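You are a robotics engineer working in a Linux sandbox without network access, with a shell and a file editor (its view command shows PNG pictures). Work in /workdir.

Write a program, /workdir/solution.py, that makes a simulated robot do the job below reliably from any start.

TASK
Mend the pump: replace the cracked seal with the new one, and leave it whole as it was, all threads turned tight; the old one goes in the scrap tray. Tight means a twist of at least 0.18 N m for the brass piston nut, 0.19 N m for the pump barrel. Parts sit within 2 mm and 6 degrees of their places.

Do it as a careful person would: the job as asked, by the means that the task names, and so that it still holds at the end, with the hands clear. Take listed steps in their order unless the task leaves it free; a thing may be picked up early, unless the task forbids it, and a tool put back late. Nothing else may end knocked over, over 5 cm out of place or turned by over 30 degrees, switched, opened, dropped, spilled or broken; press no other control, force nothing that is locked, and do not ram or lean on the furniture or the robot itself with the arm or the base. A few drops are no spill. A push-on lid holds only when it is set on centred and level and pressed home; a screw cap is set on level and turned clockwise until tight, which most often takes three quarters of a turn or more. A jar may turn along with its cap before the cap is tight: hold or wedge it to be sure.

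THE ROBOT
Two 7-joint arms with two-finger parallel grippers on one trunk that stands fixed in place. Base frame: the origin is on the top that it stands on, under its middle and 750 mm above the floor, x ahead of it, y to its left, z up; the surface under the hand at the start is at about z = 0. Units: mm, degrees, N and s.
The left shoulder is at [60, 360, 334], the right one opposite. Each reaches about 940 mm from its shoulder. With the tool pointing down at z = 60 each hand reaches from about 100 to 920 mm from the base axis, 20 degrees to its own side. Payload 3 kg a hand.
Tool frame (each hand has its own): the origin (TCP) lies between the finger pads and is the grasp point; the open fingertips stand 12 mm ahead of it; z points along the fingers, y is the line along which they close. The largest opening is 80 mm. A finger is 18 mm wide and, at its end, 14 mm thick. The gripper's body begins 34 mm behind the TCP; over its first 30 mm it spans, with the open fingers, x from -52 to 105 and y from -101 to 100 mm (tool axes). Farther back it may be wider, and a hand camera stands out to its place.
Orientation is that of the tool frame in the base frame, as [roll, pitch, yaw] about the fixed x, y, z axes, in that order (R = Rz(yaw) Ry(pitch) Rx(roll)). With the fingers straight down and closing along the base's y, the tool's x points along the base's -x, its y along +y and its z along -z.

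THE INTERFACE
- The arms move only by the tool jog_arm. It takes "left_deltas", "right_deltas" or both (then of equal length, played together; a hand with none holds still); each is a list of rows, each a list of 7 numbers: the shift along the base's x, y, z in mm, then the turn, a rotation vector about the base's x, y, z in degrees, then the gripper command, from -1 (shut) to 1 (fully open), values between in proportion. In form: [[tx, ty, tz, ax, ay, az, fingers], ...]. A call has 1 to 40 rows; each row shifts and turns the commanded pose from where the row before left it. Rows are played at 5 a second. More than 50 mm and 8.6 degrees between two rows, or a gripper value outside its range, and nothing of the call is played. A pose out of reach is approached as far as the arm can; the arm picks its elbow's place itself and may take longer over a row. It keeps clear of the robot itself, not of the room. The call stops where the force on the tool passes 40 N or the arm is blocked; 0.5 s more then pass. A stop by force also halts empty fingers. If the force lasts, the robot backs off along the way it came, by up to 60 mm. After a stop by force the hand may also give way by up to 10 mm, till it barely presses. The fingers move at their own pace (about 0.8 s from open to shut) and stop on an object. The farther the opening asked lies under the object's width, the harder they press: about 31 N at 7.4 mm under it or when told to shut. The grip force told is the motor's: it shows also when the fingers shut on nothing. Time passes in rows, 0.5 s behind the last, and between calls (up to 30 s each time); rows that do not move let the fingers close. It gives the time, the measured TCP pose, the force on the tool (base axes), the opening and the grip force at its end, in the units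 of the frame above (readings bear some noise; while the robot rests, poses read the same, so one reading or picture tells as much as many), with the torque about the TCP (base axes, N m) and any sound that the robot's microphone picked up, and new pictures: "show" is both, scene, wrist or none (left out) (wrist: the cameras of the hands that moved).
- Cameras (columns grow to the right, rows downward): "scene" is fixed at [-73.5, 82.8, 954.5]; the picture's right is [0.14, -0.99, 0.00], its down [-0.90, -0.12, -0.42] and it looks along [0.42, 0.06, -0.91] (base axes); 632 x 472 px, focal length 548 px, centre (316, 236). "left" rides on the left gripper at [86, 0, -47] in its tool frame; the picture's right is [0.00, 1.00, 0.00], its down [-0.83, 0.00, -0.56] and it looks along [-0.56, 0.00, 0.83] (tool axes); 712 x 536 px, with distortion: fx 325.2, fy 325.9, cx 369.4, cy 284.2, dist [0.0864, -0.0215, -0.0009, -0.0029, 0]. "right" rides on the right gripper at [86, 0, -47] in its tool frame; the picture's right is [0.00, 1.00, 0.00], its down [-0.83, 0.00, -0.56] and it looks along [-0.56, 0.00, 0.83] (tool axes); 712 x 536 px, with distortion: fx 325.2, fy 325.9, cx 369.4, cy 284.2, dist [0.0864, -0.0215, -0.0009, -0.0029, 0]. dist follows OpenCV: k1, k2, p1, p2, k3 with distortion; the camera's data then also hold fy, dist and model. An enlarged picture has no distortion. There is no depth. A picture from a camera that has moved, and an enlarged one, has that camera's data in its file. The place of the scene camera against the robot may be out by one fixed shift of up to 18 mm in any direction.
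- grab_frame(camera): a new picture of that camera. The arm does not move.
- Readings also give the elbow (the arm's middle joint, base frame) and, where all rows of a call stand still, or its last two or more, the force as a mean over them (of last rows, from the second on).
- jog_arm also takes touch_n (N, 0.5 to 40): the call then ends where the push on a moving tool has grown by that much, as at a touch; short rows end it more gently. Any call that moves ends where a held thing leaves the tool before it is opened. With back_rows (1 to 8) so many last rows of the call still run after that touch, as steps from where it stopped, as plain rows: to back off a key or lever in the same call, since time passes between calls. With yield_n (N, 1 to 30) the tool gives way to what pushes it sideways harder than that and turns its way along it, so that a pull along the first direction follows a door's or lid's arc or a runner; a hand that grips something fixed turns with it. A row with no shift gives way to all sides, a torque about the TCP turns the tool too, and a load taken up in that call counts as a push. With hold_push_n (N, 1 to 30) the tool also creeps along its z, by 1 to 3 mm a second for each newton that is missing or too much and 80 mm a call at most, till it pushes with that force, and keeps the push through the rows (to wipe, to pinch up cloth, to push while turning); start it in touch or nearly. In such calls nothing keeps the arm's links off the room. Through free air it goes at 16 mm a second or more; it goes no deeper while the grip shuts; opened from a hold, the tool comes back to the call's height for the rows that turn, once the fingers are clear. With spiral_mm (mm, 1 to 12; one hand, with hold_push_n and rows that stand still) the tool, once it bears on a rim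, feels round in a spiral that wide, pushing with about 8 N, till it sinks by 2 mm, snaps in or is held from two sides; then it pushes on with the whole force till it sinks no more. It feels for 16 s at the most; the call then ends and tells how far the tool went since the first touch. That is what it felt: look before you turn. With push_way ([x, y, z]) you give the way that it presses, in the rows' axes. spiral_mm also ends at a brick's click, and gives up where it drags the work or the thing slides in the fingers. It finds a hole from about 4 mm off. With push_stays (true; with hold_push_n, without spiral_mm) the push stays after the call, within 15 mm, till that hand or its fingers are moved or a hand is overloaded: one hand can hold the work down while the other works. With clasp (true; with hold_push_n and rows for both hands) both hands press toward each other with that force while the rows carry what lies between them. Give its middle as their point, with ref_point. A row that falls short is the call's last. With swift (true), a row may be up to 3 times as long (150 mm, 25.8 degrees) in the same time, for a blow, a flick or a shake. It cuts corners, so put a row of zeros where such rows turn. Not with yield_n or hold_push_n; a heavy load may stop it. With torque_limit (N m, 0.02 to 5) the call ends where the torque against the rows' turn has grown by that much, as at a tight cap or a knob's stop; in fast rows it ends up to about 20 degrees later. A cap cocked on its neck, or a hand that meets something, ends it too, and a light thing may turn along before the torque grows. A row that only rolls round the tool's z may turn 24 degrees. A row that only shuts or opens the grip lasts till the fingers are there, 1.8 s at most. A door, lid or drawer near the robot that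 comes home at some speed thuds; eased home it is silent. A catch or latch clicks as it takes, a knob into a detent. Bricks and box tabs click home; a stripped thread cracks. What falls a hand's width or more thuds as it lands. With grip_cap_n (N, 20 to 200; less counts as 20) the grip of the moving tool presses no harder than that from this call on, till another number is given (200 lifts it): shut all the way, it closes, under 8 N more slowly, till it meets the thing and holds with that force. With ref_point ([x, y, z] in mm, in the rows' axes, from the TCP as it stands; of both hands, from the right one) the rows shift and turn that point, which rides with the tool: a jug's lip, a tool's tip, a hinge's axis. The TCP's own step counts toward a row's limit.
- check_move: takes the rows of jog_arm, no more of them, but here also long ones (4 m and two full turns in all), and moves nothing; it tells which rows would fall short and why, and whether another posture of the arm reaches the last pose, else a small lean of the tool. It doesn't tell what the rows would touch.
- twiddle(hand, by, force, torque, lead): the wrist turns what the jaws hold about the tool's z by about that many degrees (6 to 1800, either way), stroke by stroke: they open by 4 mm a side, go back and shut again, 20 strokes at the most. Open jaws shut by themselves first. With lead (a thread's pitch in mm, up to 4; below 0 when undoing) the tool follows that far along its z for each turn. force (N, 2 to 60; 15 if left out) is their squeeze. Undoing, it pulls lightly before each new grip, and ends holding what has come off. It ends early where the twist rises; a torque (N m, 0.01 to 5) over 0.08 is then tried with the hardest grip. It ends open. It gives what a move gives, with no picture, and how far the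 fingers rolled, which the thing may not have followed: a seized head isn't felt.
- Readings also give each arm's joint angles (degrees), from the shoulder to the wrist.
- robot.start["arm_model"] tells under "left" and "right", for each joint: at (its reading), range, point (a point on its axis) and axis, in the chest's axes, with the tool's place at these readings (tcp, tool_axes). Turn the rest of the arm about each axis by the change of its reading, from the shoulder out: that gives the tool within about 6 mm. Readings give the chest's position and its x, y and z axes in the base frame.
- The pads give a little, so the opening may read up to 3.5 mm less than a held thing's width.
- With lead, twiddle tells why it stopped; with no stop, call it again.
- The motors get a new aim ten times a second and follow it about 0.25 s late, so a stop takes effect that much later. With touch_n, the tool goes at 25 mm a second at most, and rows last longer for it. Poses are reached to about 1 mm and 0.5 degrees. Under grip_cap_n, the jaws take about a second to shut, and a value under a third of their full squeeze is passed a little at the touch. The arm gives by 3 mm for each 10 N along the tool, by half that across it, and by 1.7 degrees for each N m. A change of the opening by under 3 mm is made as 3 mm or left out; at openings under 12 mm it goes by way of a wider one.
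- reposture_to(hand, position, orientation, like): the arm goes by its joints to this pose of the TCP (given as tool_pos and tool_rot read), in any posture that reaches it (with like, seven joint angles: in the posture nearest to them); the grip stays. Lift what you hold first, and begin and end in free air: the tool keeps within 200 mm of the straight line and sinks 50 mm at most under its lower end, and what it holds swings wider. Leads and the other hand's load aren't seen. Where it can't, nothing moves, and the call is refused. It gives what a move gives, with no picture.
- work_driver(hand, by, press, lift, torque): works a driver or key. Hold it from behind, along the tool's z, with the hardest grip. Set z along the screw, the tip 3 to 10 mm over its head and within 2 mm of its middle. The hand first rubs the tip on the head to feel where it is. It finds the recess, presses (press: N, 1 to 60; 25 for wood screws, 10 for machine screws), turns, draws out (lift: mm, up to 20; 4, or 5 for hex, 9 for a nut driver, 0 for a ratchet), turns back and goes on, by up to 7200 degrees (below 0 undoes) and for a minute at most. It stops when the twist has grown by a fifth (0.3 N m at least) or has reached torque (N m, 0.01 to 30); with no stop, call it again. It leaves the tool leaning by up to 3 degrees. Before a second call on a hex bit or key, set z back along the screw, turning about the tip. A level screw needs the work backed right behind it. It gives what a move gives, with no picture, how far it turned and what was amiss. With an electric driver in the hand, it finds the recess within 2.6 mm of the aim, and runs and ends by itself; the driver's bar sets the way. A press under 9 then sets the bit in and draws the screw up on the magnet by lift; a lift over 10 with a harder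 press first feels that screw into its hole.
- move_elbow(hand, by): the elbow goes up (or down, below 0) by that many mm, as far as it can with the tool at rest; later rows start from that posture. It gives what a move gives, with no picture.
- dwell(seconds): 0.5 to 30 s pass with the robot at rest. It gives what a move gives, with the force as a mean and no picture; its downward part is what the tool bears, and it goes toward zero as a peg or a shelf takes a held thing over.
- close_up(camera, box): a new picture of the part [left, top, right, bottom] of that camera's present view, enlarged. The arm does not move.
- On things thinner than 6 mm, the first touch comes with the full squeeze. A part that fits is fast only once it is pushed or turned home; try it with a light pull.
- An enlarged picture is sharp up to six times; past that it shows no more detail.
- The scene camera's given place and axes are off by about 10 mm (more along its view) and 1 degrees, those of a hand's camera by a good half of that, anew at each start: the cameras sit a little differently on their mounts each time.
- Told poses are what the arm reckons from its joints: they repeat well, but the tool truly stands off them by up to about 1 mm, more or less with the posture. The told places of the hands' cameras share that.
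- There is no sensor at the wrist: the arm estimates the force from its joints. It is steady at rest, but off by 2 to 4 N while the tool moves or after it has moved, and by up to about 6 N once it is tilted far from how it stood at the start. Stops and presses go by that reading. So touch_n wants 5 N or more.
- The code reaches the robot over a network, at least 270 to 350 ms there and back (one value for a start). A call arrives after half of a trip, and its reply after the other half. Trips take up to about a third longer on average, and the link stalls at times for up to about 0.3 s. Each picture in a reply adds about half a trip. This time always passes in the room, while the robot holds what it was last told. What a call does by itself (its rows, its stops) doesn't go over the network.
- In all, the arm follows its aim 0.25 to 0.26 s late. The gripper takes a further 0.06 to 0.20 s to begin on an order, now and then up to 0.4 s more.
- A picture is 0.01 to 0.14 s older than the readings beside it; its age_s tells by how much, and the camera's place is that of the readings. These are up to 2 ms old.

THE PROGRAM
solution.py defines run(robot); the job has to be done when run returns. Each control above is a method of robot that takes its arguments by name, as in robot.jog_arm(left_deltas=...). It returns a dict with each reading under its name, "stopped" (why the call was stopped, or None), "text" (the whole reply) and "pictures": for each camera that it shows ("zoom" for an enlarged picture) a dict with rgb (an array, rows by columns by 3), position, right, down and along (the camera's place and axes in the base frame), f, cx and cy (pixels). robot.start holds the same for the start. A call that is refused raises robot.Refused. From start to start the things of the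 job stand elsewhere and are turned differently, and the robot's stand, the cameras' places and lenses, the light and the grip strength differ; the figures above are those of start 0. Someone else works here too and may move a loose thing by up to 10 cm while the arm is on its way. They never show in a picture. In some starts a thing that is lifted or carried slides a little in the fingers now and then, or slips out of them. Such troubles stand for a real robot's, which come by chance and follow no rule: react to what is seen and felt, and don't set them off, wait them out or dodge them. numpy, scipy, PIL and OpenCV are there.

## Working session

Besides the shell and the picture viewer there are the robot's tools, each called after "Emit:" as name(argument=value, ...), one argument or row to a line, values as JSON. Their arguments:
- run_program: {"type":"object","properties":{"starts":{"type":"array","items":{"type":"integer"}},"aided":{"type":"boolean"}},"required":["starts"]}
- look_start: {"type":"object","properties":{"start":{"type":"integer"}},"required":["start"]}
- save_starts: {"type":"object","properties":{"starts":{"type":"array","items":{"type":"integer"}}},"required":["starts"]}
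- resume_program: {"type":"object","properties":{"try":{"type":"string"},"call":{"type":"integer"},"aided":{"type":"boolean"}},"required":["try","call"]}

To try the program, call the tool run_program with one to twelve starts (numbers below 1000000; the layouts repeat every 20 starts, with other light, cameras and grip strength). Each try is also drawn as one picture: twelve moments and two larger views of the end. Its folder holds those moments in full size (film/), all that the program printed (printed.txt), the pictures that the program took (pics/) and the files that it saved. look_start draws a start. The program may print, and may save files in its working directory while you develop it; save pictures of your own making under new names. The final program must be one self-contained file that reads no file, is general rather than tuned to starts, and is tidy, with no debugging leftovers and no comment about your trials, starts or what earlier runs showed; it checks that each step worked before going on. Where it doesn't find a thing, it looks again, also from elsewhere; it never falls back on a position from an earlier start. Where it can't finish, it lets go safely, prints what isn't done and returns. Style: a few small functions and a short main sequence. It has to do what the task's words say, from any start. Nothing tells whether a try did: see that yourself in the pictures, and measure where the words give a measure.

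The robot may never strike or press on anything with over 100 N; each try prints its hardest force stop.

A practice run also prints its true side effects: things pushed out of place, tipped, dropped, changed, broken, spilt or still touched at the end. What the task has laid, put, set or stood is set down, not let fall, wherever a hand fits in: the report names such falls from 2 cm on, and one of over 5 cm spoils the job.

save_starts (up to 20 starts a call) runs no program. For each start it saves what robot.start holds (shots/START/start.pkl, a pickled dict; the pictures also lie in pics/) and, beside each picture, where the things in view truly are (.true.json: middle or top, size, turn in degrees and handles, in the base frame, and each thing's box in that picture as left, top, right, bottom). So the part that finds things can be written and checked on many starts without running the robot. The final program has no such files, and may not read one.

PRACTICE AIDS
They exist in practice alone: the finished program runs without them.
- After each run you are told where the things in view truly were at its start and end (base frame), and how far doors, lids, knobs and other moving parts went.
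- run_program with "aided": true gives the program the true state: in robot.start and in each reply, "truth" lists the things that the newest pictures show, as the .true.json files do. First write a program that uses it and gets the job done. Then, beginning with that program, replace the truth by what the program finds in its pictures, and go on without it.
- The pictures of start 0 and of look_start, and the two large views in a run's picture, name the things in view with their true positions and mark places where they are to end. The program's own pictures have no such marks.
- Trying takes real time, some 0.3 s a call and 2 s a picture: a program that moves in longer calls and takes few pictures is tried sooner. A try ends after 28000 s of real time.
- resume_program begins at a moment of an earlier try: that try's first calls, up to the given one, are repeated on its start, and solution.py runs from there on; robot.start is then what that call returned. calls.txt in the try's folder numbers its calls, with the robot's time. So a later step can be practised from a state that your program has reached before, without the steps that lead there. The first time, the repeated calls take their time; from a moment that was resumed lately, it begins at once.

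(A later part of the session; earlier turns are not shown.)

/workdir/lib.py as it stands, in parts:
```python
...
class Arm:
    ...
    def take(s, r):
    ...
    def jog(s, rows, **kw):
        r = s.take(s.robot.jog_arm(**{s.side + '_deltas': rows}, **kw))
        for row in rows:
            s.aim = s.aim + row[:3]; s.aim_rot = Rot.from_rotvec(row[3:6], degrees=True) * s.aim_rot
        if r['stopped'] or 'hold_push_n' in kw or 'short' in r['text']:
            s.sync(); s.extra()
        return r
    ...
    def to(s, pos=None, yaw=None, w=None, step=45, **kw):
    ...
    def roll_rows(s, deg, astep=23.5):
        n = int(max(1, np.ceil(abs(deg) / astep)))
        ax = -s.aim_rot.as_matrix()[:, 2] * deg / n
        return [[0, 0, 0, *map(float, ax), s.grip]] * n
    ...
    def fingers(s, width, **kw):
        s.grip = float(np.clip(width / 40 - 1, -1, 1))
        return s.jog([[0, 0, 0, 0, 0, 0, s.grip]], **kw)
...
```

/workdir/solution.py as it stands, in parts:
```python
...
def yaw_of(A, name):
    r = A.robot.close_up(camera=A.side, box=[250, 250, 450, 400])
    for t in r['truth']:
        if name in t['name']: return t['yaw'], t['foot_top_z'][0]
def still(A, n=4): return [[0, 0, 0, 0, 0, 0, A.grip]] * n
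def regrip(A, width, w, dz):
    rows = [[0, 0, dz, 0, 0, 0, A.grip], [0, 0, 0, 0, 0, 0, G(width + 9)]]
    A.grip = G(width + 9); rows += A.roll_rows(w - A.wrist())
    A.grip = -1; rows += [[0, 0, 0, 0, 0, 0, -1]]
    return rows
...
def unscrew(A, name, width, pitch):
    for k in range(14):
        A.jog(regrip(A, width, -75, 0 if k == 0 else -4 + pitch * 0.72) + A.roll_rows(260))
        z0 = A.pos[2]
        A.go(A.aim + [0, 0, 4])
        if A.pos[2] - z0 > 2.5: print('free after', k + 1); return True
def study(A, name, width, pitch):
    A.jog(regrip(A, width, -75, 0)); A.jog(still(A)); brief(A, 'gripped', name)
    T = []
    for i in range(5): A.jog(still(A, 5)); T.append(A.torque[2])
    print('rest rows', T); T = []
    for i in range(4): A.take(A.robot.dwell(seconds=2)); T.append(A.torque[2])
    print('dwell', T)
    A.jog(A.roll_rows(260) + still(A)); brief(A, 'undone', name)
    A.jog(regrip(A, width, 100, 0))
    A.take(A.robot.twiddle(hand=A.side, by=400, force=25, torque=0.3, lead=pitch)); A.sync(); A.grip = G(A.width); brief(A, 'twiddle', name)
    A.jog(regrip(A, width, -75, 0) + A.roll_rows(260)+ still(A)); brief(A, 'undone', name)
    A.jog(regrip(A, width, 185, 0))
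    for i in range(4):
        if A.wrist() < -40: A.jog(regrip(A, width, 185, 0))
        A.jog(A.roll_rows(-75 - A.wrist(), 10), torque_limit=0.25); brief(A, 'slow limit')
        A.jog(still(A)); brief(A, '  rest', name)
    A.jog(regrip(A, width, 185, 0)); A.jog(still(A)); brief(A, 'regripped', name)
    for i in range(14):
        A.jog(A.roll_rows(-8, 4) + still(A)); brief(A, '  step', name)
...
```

View /workdir/tmp/m1.png

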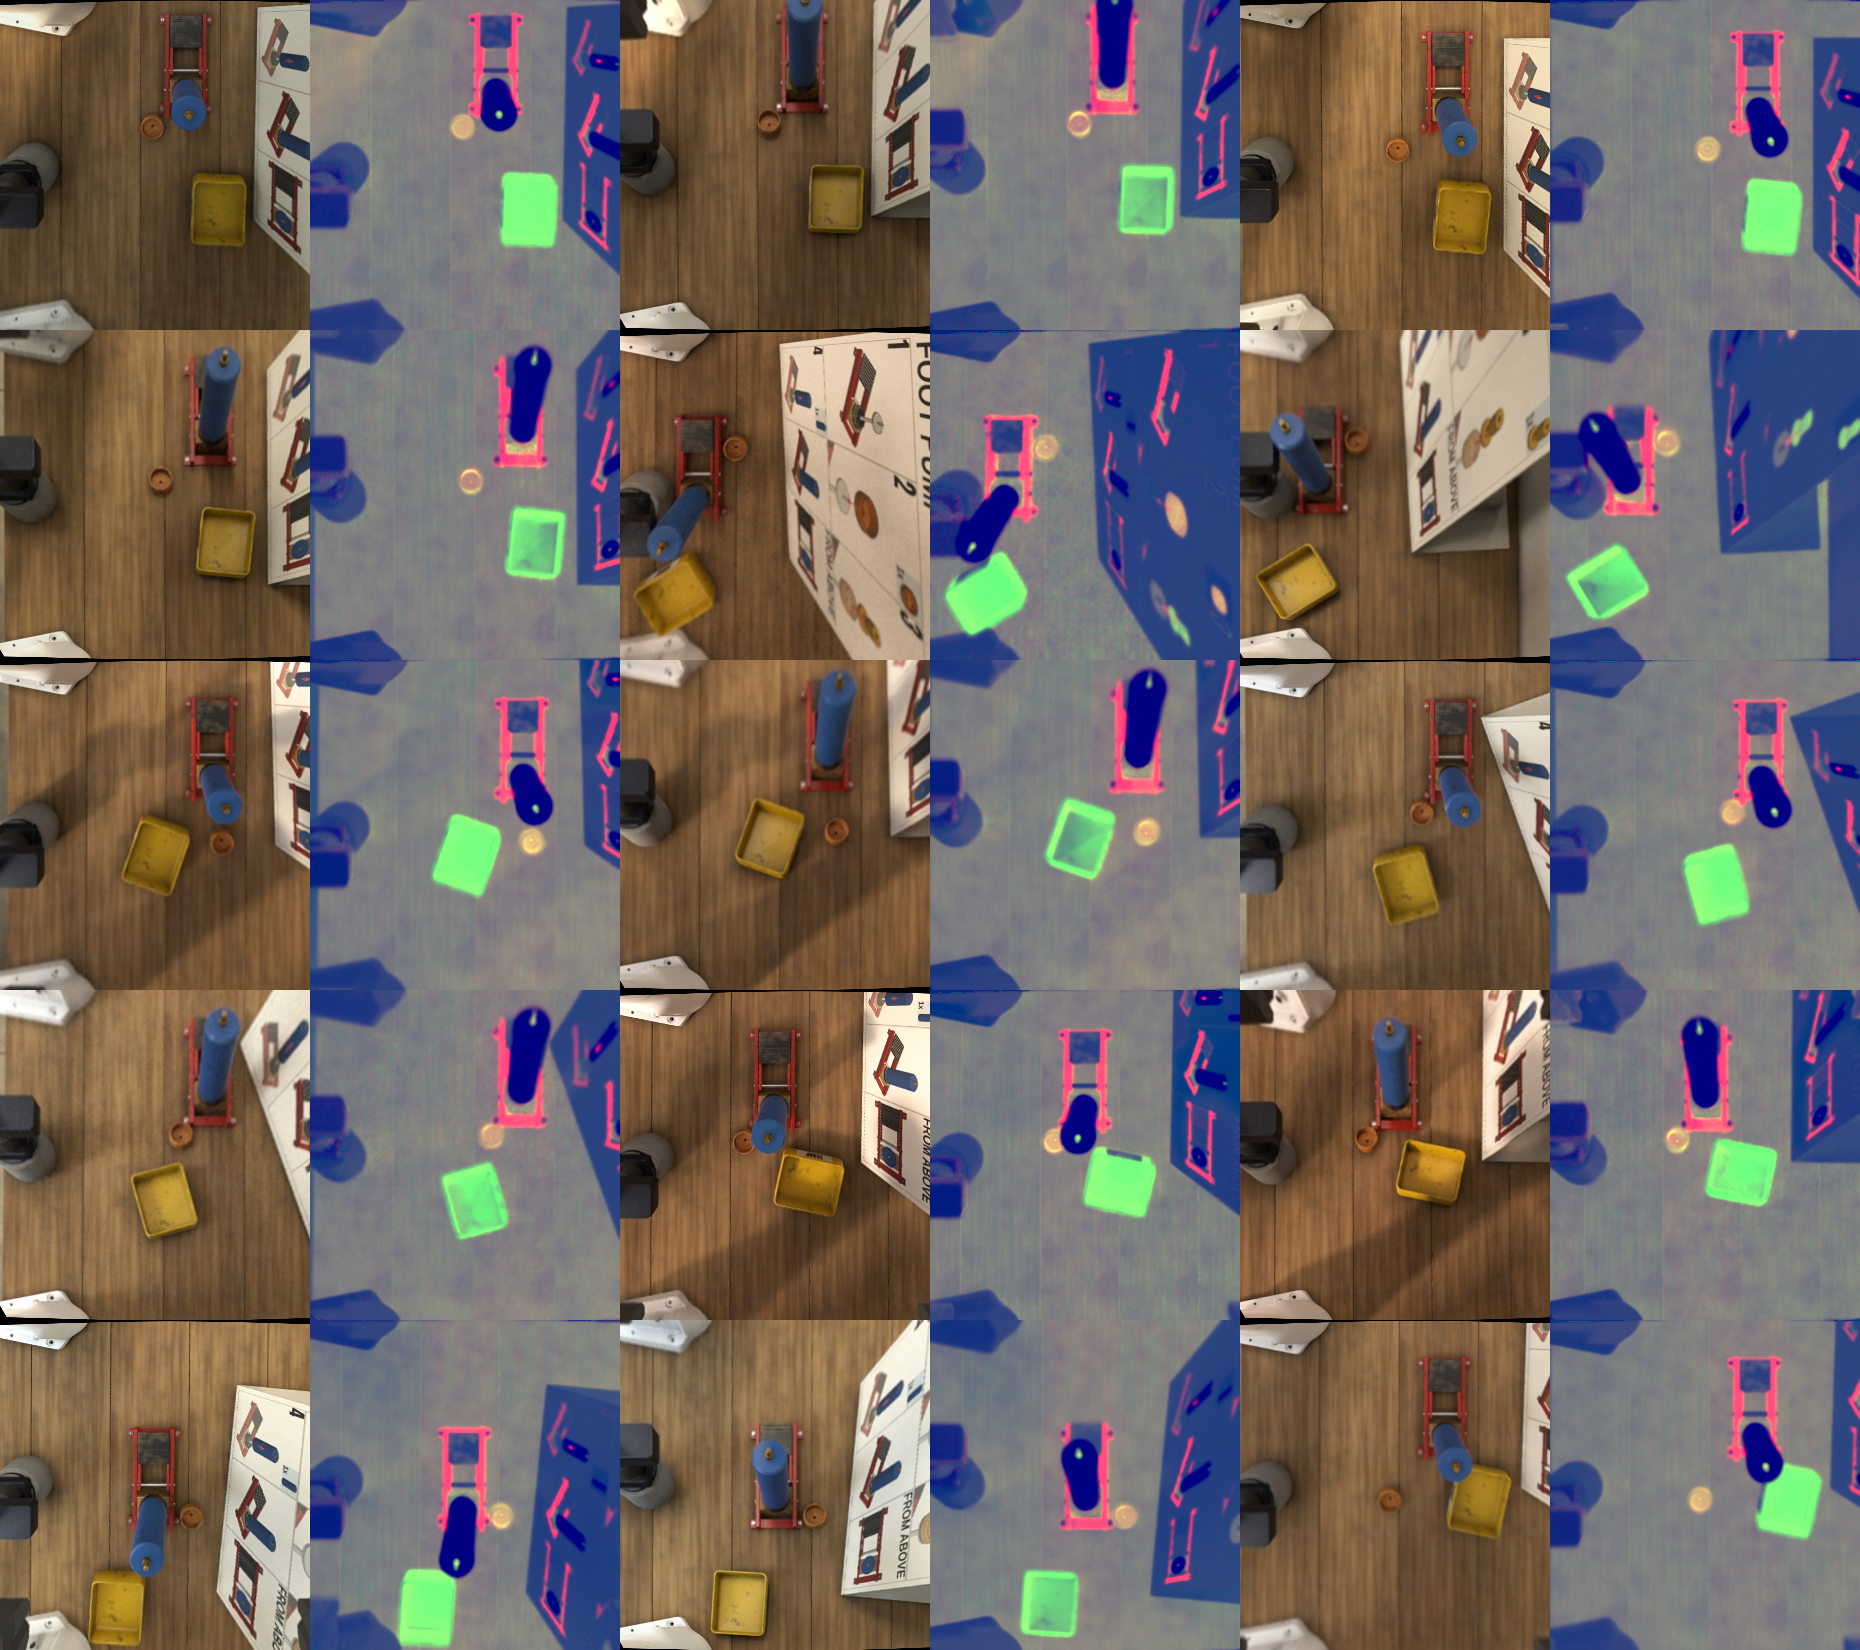

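```bash
cd /workdir; cat > tmp/prof.py <<'EOF'
import pickle, cv2, numpy as np, sys
from scipy.spatial.transform import Rotation as Rot
from scipy.optimize import least_squares, minimize
from scipy.ndimage import map_coordinates
np.set_printoptions(suppress=True, precision=2, linewidth=200)
for s in (1,15,18):
    LOG=pickle.load(open(f'runs/011_start{s}/log.pkl','rb'))
    print(s,[ (i,l['tag']) for i,l in enumerate(LOG) if 'screwed' not in l['tag']])
LOG=pickle.load(open(f'runs/011_start1/log.pkl','rb'))
print({k:(v if k!='rgb' else v.shape) for k,v in LOG[0]['pic'].items()})
ims=[LOG[i]['pic']['rgb'][:,:,::-1] for i in (2,8,14,17)]
ims=[np.pad(i,((0,720-i.shape[0]),(0,960-i.shape[1]),(0,0))) if i.shape[0]<=720 and i.shape[1]<=960 else cv2.resize(i,(960,720)) for i in ims]
cv2.imwrite('tmp/m1.png',np.vstack([np.hstack(ims[:2]),np.hstack(ims[2:])]))
EOF
python3 tmp/prof.py
```

```text
1 [(0, 'barrel high'), (1, 'barrel low'), (2, 'barrel low'), (3, 'barrel first stroke'), (4, 'barrel held'), (5, 'nut cracked on pump'), (6, 'nut first stroke'), (7, 'nut held'), (8, 'cracked on pump'), (9, 'cracked held'), (10, 'cracked in tray'), (11, 'bare piston'), (12, 'new on bench'), (13, 'new on bench'), (14, 'new held'), (15, 'new on pump'), (16, 'nut on bench'), (17, 'nut on bench'), (18, 'nut held'), (21, 'nut new on pump'), (22, 'barrel on bench'), (23, 'barrel held'), (26, 'barrel end')]
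15 [(0, 'barrel high'), (1, 'barrel low'), (2, 'barrel low'), (3, 'barrel first stroke'), (4, 'barrel held'), (5, 'nut cracked on pump'), (6, 'nut first stroke'), (7, 'nut held'), (8, 'cracked on pump'), (9, 'cracked held'), (10, 'cracked in tray'), (11, 'bare piston'), (12, 'new on bench'), (13, 'new on bench'), (14, 'new held'), (15, 'new on pump'), (16, 'nut on bench'), (17, 'nut on bench'), (18, 'nut held'), (21, 'nut new on pump'), (22, 'barrel on bench'), (23, 'barrel held'), (26, 'barrel end')]
18 [(0, 'barrel high'), (1, 'barrel low'), (2, 'barrel low'), (3, 'barrel first stroke'), (4, 'barrel held'), (5, 'nut cracked on pump'), (6, 'nut first stroke'), (7, 'nut held'), (8, 'cracked on pump'), (9, 'cracked held'), (10, 'cracked in tray'), (11, 'bare piston'), (12, 'new on bench'), (13, 'new on bench'), (14, 'new held'), (15, 'new on pump'), (16, 'nut on bench'), (17, 'nut on bench'), (18, 'nut held'), (22, 'nut new on pump'), (23, 'barrel on bench'), (24, 'barrel held'), (26, 'barrel end')]
{'position': array([268.9, 109.8, 308. ]), 'right': array([0., 1., 0.]), 'down': array([ 0.83, -0.  ,  0.56]), 'along': array([ 0.56,  0.  , -0.83]), 'f': 1048.4, 'cx': 357.7, 'cy': 463.9, 'age_s': 0.029, 'rgb': (539, 712, 3)}
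```

```bash
mkdir -p /workdir/dev; cd /workdir; cat > dev/vis.py <<'EOF'
import cv2, numpy as np
from dataclasses import dataclass
from scipy.optimize import least_squares, minimize
from scipy.spatial.transform import Rotation as Rot
UP = np.array([0., 0., 1.])
def unit(v): return v / np.linalg.norm(v, axis=-1, keepdims=True)

class View:
    def __init__(self, picture, fix=np.zeros(6)):
        self.picture = picture
        self.rgb = picture['rgb']
        told = np.array([picture['right'], picture['down'], picture['along']], float)
        self.origin = picture['position'] + fix[:3] @ told
        self.axes = Rot.from_rotvec(fix[3:], degrees=True).as_matrix() @ told
    def pixels(self, points):
        p = self.picture
        q = (points - self.origin) @ self.axes.T
        x, y = np.moveaxis(q[..., :2] / np.maximum(q[..., 2:], 1), -1, 0)
        k1, k2, p1, p2, k3 = p.get('dist', [0] * 5)
        r2 = np.minimum(x * x + y * y, 3)
        bend = 1 + r2 * (k1 + r2 * (k2 + r2 * k3))
        u = x * bend + 2 * p1 * x * y + p2 * (r2 + 2 * x * x)
        v = y * bend + 2 * p2 * x * y + p1 * (r2 + 2 * y * y)
        return np.stack([p['cx'] + p['f'] * u, p['cy'] + p.get('fy', p['f']) * v], -1)
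    def scale(self, point):
        return self.picture['f'] / ((point - self.origin) @ self.axes[2])

def gradients(view, blur):
    r, g, b = np.moveaxis(np.log(view.rgb.astype(np.float32) + 10), -1, 0)
    image = cv2.GaussianBlur(np.dstack([(r + g + b) / 3, r - g, g - b]), (0, 0), blur)
    gx, gy = (cv2.Sobel(image, -1, *d) * blur / 8 for d in ((1, 0), (0, 1)))
    return np.dstack([(gx * gx).sum(-1), (gx * gy).sum(-1), (gy * gy).sum(-1)])

def sample(image, uv):
    flat = uv.reshape(-1, uv.shape[-2], 2).astype(np.float32)
    return cv2.remap(image, flat, None, cv2.INTER_LINEAR).reshape(*uv.shape[:-1], -1)

def edge_strength(grad, uv, normal):
    xx, xy, yy = np.moveaxis(sample(grad, uv), -1, 0)
    nx, ny = normal.T
    across = np.maximum(xx * nx * nx + 2 * xy * nx * ny + yy * ny * ny, 0)
    along = np.maximum(xx + yy - across, 0)
    return np.sqrt(across), np.sqrt(along)

def outline(profile, rings, walls, eye):
    """visible edge points and tangents in the part's frame"""
    points, tangents = [], []
    for r, z in rings:
        a = np.linspace(0, 2 * np.pi, int(24 + 2.5 * r), endpoint=False)
        points.append(np.c_[r * np.cos(a), r * np.sin(a), z + 0 * a]); tangents.append(np.c_[-np.sin(a), np.cos(a), 0 * a])
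    for r, z0, z1 in walls:
        if np.hypot(*eye[:2]) > r:
            for side in (-1, 1):
                a = np.arctan2(eye[1], eye[0]) + side * np.arccos(r / np.hypot(*eye[:2]))
                z = np.arange(z0, z1, 2.5)
                points.append(np.c_[r * np.cos(a) + 0 * z, r * np.sin(a) + 0 * z, z]); tangents.append(np.tile(UP, (len(z), 1)))
    points, tangents = np.vstack(points), np.vstack(tangents)
    solid = cv2.erode(cv2.fillPoly(np.zeros((1200, 320), np.uint8), [np.int32(np.array(profile) * 10)], 1), np.ones((3, 3)))
    ray = points[:, None] + unit(eye - points)[:, None] * np.arange(0.5, 110, 0.7)[:, None]
    hidden = sample(solid, np.dstack([np.hypot(ray[..., 0], ray[..., 1]), ray[..., 2]]) * 10).any(axis=(1, 2))
    return points[~hidden], tangents[~hidden]
EOF
cat > dev/prof.py <<'EOF'
import sys; sys.path.insert(0,'/workdir/dev')
from vis import *
import pickle
np.set_printoptions(suppress=True, precision=2, linewidth=200)
def barrel(d): 
    r,z1,r2,z2=d
    return [(0,0),(r,0),(r,z1),(r2,z2),(0,z2)],[(r,z1),(r2,z2)],[(r,0,z1)]
def score(view, grad, pts, tan):
    uv=view.pixels(pts); t=unit(view.pixels(pts+0.1*tan)-uv); n=t[:,::-1]*[1,-1]
    a,b=edge_strength(grad,uv,n)
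    return (np.sqrt(a+.002)-np.sqrt(b+.002)).mean()
def draw(view, pts):
    im=view.rgb[:,:,::-1].copy()
    for u,v in view.pixels(pts): cv2.circle(im,(int(u*16),int(v*16)),20,(0,255,0),-1,cv2.LINE_AA,4)
    return cv2.resize(im,(640,482))
P=np.array([355,110.,0])
if __name__=='__main__':
  ims=[]
  for s in (1,15,18):
    LOG=pickle.load(open(f'runs/011_start{s}/log.pkl','rb'))
    L=[LOG[i] for i in (0,1,2)]
    x=np.r_[np.zeros(6),0,0,25.5,93.5,23,96]
    for blur in (25,12,6,3,1.5):
        G=[gradients(View(l['pic']),blur) for l in L]
        def pts(x,l):
            v=View(l['pic'],x[:6]); foot=P+[x[6],x[7],30]
            p,t=outline(*barrel(x[8:]),v.origin-foot); return v,p+foot,t
        def cost(y):
            xx=x.copy(); xx[:len(y)]=y
            return -sum(score(v,g,p,t) for g,(v,p,t) in zip(G,[pts(xx,l) for l in L]))+1e-4*((xx[:3]/5)**2).sum()+1e-4*((xx[3:6]/.5)**2).sum()
        n=3 if blur>10 else 8 if blur>3 else 11
        r=minimize(cost,x[:n],method='Powell',options=dict(xtol=.02,ftol=1e-3,direc=np.eye(n)*0.3)); x[:n]=r.x
    print(s,x,r.fun)
    np.save(f'dev/fix{s}.npy',x)
    ims.append(np.hstack([draw(*pts(x,l)[:2]) for l in L]))
  cv2.imwrite('tmp/m1.png',np.vstack(ims))
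EOF
time python3 dev/prof.py
```

```text
1 [ 3.75  2.37  5.89  0.04  0.01  0.08  0.16  0.24 25.53 93.61 23.03 96.  ] -0.8944177899456545
15 [-2.1   3.84  1.81 -0.04  0.08  0.11  0.69  0.31 25.49 93.59 22.98 96.  ] -0.8768771551502458
18 [ 0.45 -1.55 -6.26  0.01 -0.02 -0.31 -0.01 -0.31 25.55 93.52 23.02 96.  ] -0.9350505047531986
real	0m23.882s
user	0m23.391s
sys	0m0.267s
```

View /workdir/tmp/m1.png

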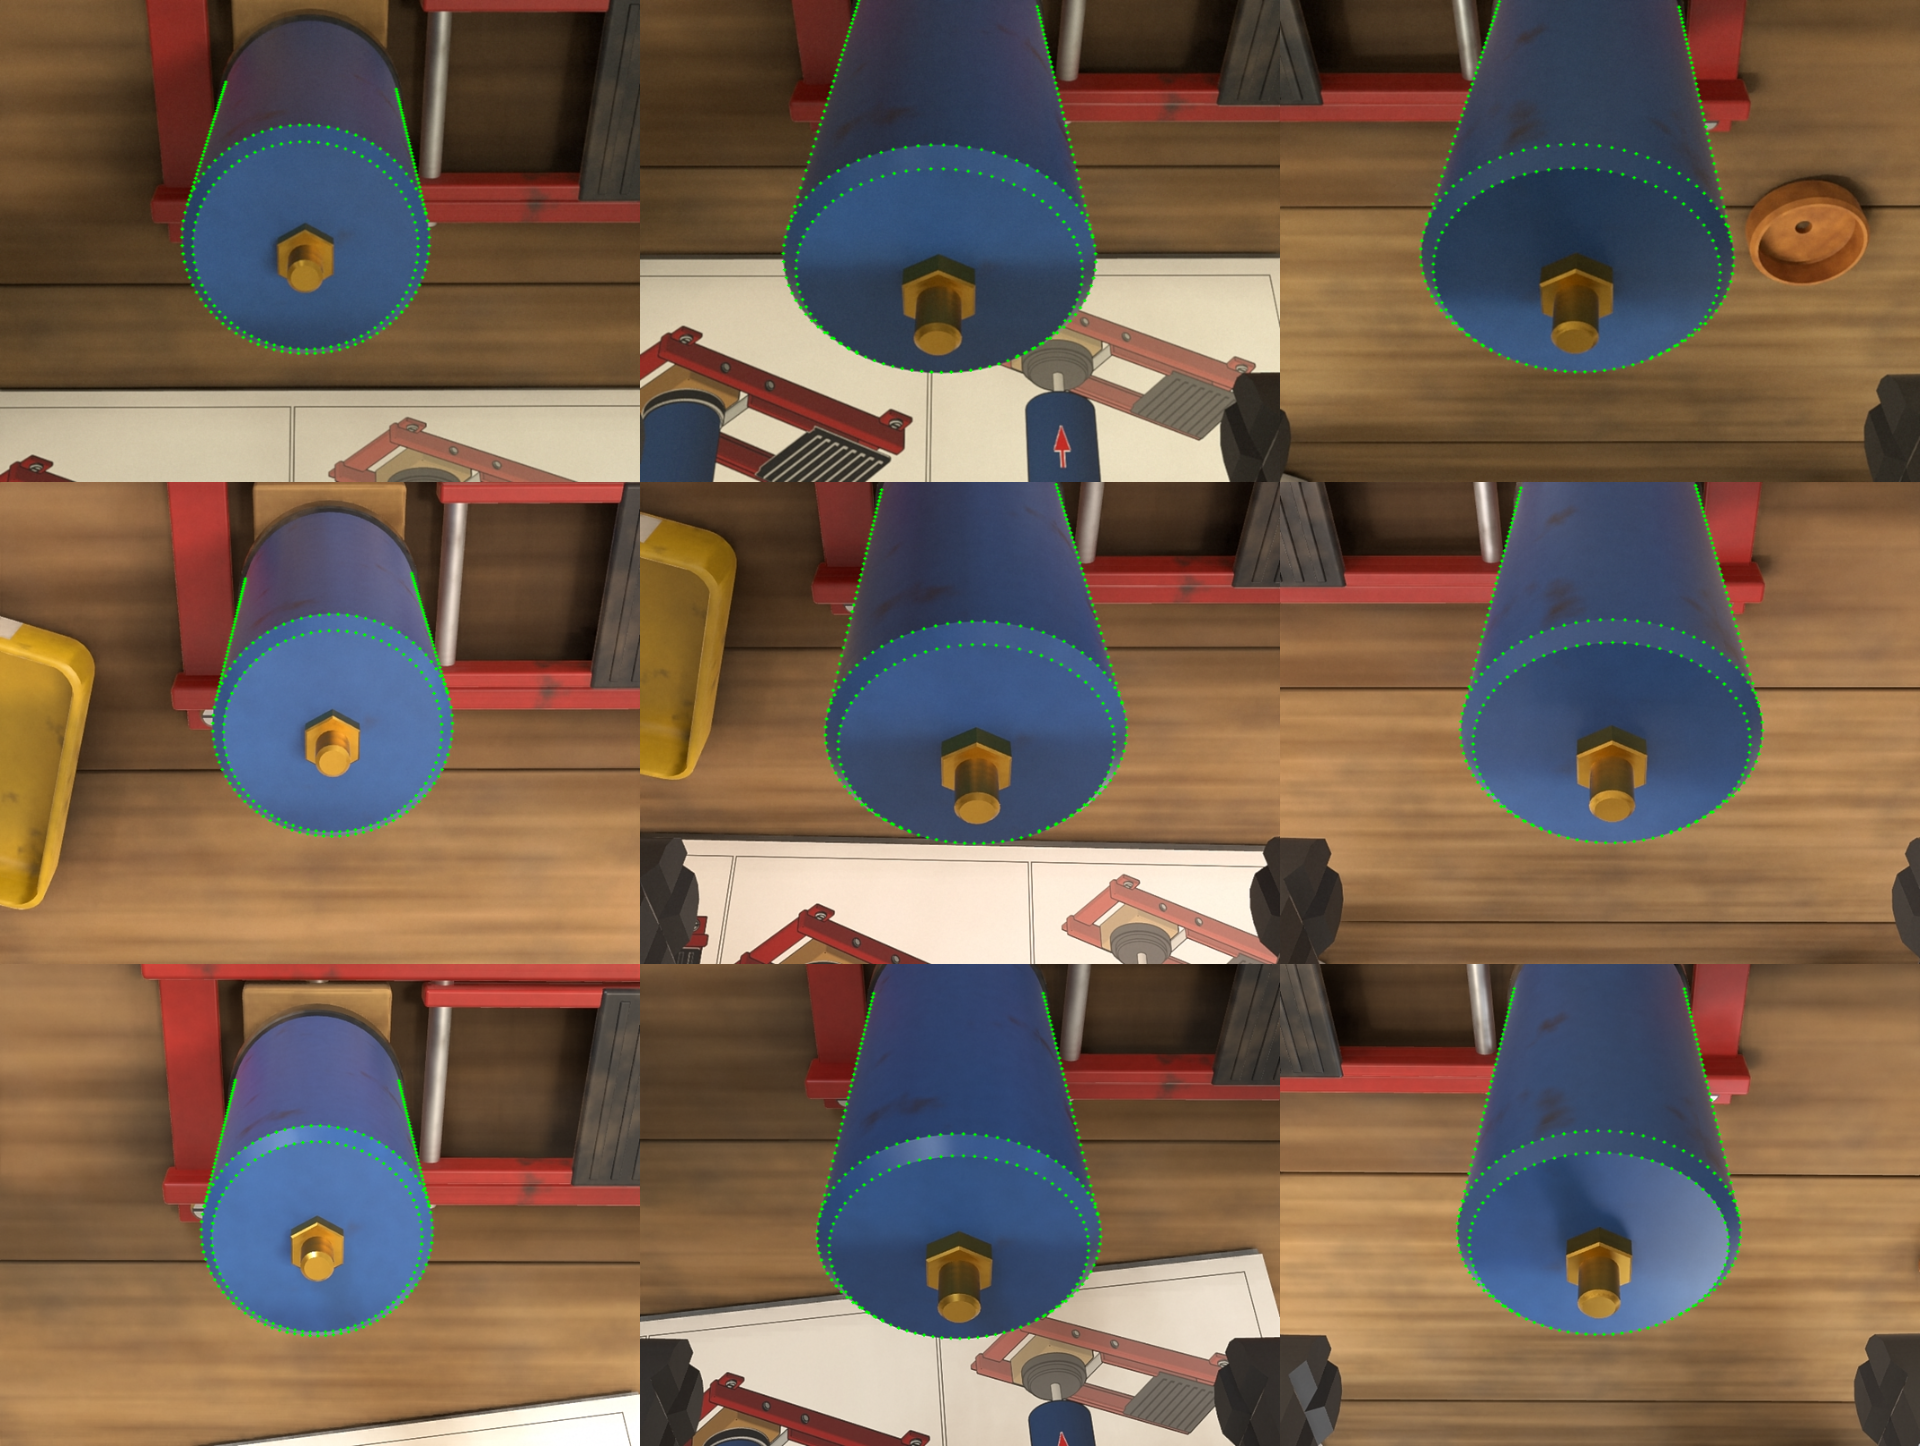

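```bash
cd /workdir; cat > dev/prof2.py <<'EOF'
import sys; sys.path.insert(0,'/workdir/dev')
from prof import *
def seal(d):
    r0,r1,z1,r2,r3,r4,z4,rh=d
    return [(rh,0),(r0,0),(r1,z1),(r2,14),(r3,14),(r4,z4),(rh,z4)],[(r0,0),(r1,z1),(r2,14),(r3,14),(r4,z4),(rh,z4)],[]
def nut(d):
    rf,zf,rn,zk,rk,zt,rh=d
    return [(0,0),(rf,0),(rf,zf),(rn,zf),(rn,zk),(rk,zk),(rk,zt),(0,zt)],[(rf,0),(rf,zf),(rk,zk),(rk,zt),(rh,zt)],[(rk,zk,zt)]
ims=[]
S={1:(257,28),15:(254,-53)}
for model,d,items in ((seal,[21.5,22.5,10,21,19.5,18.5,3,3.3],lambda s:[(12,(*S[s],0)),(13,(*S[s],0)),(15,(355,110,87))]),(nut,[16.5,1.5,6,13,12,26,3],lambda s:[(5,(355,110,90)),(16,(250,260,0)),(17,(250,260,0))])):
    V=[];F=[]
    for s in (1,15):
        LOG=pickle.load(open(f'runs/011_start{s}/log.pkl','rb')); fix=np.load(f'dev/fix{s}.npy')[:6]
        for i,f in items(s): V.append(View(LOG[i]['pic'],fix)); F.append(np.array(f,float))
    d=np.array(d,float)
    for blur in (10,5,3,2,1.5):
        G=[gradients(v,blur) for v in V]
        for k,(v,g) in enumerate(zip(V,G)):
            p,t=outline(*model(d),v.origin-F[k])
            n=2 if blur>4 else 3
            r=minimize(lambda y:-score(v,g,p+F[k]+np.r_[y,np.zeros(3-n)],t),np.zeros(n),method='Nelder-Mead',options=dict(initial_simplex=np.vstack([np.zeros(n),np.eye(n)*.4]),xatol=.02,fatol=1e-4)); F[k][:n]+=r.x
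        if blur<8:
          for j in range(len(d)):
            best=[]
            for e in np.arange(-1,1.01,.125)*(1.5 if blur>4 else .8):
                dd=d.copy(); dd[j]+=e; tot=0
                for v,g,f in zip(V,G,F):
                    p,t=outline(*model(dd),v.origin-f); tot+=score(v,g,p+f,t)
                best.append((tot-1e-4*abs(e),e))
            d[j]+=max(best)[1]
        print(blur,d)
    print(np.array(F))
    for k in (0,3): ims.append(np.hstack([draw(v,outline(*model(d),v.origin-f)[0]+f) for v,f in zip(V[k:k+3],F[k:k+3])]))
cv2.imwrite('tmp/m1.png',np.vstack(ims))
EOF
time python3 dev/prof2.py
```

```text
10 [21.5 22.5 10.  21.  19.5 18.5  3.   3.3]
5 [21.69 21.94 10.75 19.69 19.69 20.    3.    3.3 ]
3 [21.59 22.14 11.55 19.69 19.69 20.1   3.    3.4 ]
2 [21.59 22.34 11.75 19.69 19.69 20.1   3.1   3.3 ]
1.5 [21.79 22.34 11.75 19.69 19.69 20.1   3.1   3.3 ]
[[257.46  27.75   0.86]
 [257.5   27.73   0.21]
 [355.03 109.86  86.96]
 [254.12 -53.29   0.81]
 [254.36 -52.88   0.14]
 [355.96 110.5   87.53]]
10 [16.5  1.5  6.  13.  12.  26.   3. ]
5 [17.06  2.81  6.   14.5  12.   26.    3.19]
3 [17.06  2.81  6.   14.6  12.1  26.    3.19]
2 [17.06  2.71  6.   14.8  12.2  26.    3.19]
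1.5 [17.06  2.71  6.   15.1  12.3  26.    3.19]
[[354.69 110.19  90.09]
 [250.4  260.37  -0.26]
 [250.14 259.58   0.33]
 [354.83 110.16  90.43]
 [250.64 260.88   0.34]
 [250.89 260.51   0.41]]
real	0m26.473s
user	0m25.948s
sys	0m0.374s
```

View /workdir/tmp/m1.png

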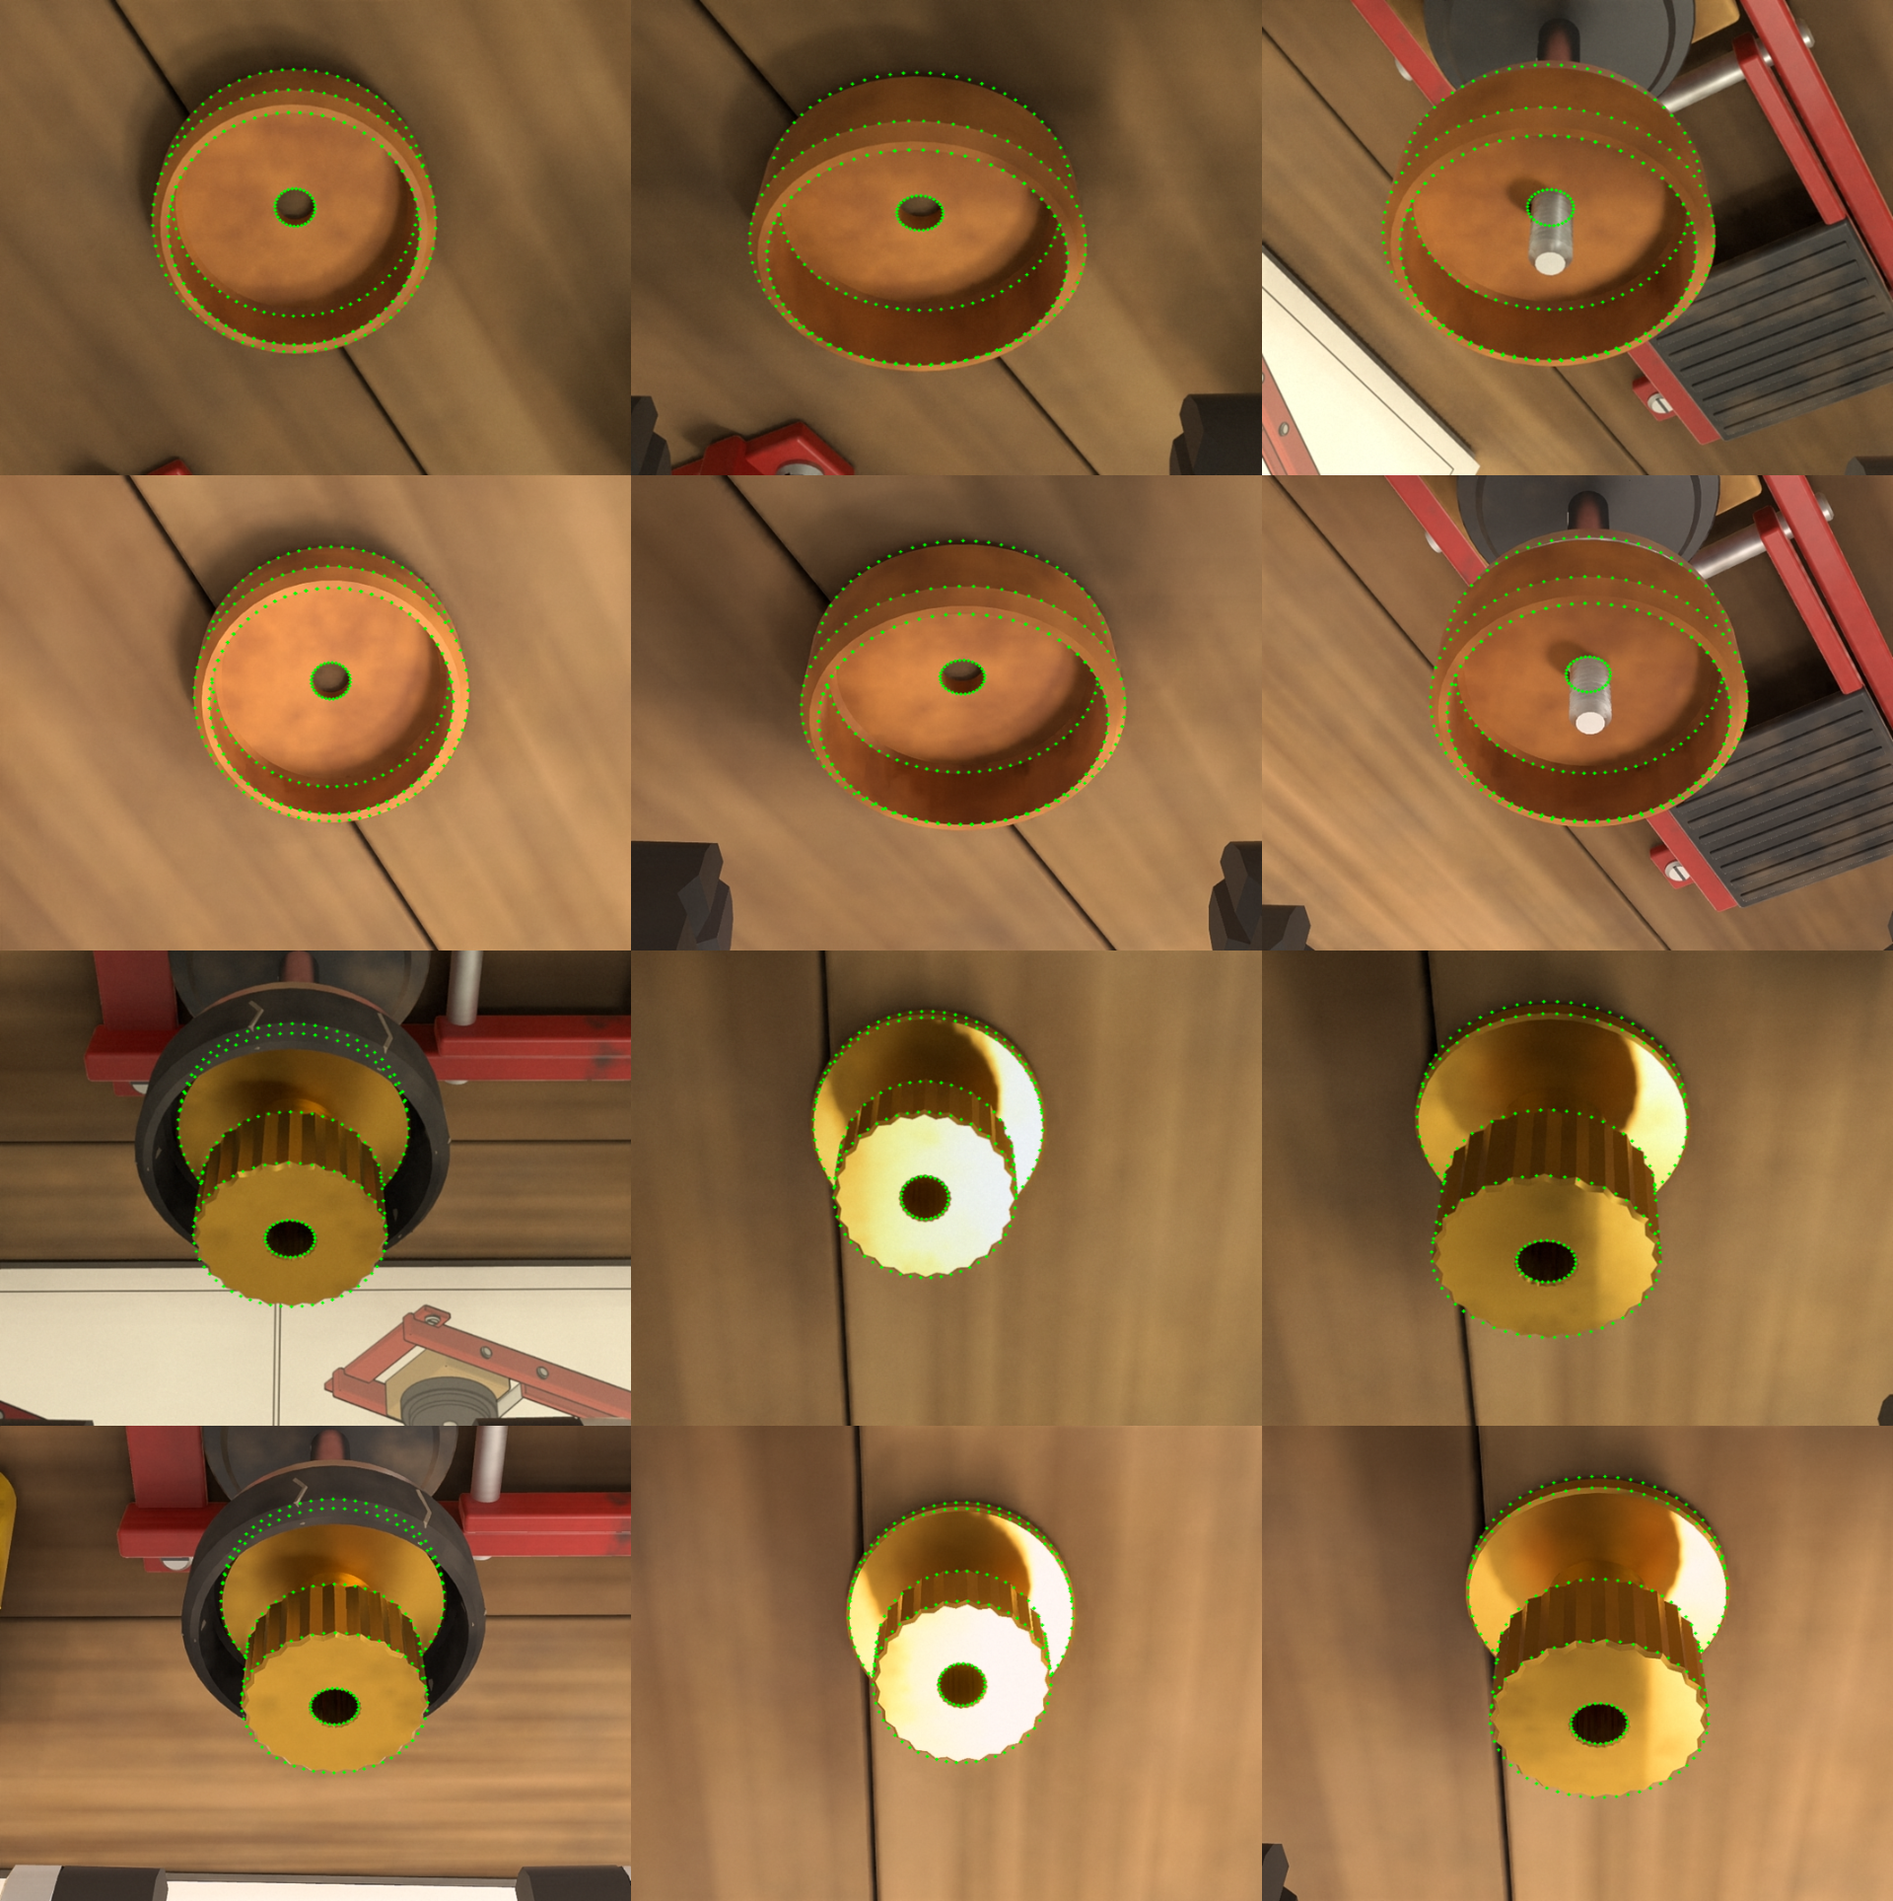

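```bash
cd /workdir; cp solution.py tmp/exp012.py; python3 - <<'EOF'
s=open('solution.py').read()
s=s[:s.index('def study')]+'''
def Y(A): return yaw_of(A, 'nut')[0]
def loosen(A):
    for k in range(5):
        y0 = Y(A)
        A.jog(regrip(A, 24.5, -75, 0) + A.roll_rows(120), grip_cap_n=200)
        y = Y(A)
        print('  loosen', y0, '->', y)
        if (y - y0) % 360 > 40 and (y - y0) % 360 < 300: return y
def study(A, cap):
    print('cap', cap)
    loosen(A)
    out = []
    for k in range(3):
        A.jog(regrip(A, 24.5, 185, 0) + A.roll_rows(-260), grip_cap_n=cap); out.append(Y(A))
    print(' fast', out, 'grip', A.r['right_finger_force']); out = []
    A.jog(regrip(A, 24.5, 185, 0))
    for k in range(2):
        A.jog(A.roll_rows(-120, 4)); out.append(Y(A))
    print(' slow 4', out); out = []
    A.jog(regrip(A, 24.5, 185, 0))
    for k in range(2):
        A.jog(A.roll_rows(-40, 1)); out.append(Y(A))
    print(' slow 1', out); out = []
    for k in range(6):
        A.jog(regrip(A, 24.5, 100 + 5 * k, 0) + A.roll_rows(-25, 3)); out.append(Y(A))
    print(' regrips', out)
def curve(A):
    y = loosen(A)
    A.jog(regrip(A, 24.5, 120, 0))
    y = Y(A)
    A.jog(A.roll_rows(-((y + 90) % 360 - 66)))
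    out = []
    for k in range(34):
        A.jog(A.roll_rows(-3) + still(A, 2)); out.append((Y(A), A.torque[2], A.width))
    print('curve', ' '.join('%d:%.2f:%.1f' % o for o in out))
def run(robot):
    L = Arm(robot, 'left'); R = Arm(robot, 'right')
    L.take(robot.reposture_to(hand='left', position=[280, 590, 400], orientation=[180, 0, 180], like=[-45, -40, 0, 145, 0, 75, -45]))
    R.to([*P, 260], w=-75); R.to([*P, 160]); R.to([*P, 118], step=20)
    if not unscrew(R, 'barrel', 51, 2): return
    B = (200, 130)
    if R.to([*P, 215], step=15)['stopped']: print('slipped'); return
    R.to([*B, 215]); R.to([*B, 100]); R.to([*B, 75], touch_n=6, step=3)
    R.fingers(75); R.to([*B, 160]); R.fingers(36)
    R.to([*P, 160], w=-75); R.to([*P, 115], step=20)
    study(R, 200)
    if R.r['right_finger_force'] > 35: study(R, 25)
    curve(R); curve(R)
    R.fingers(60); R.to([*P, 200])
'''
open('solution.py','w').write(s)
EOF
```

```text
(no output)
```

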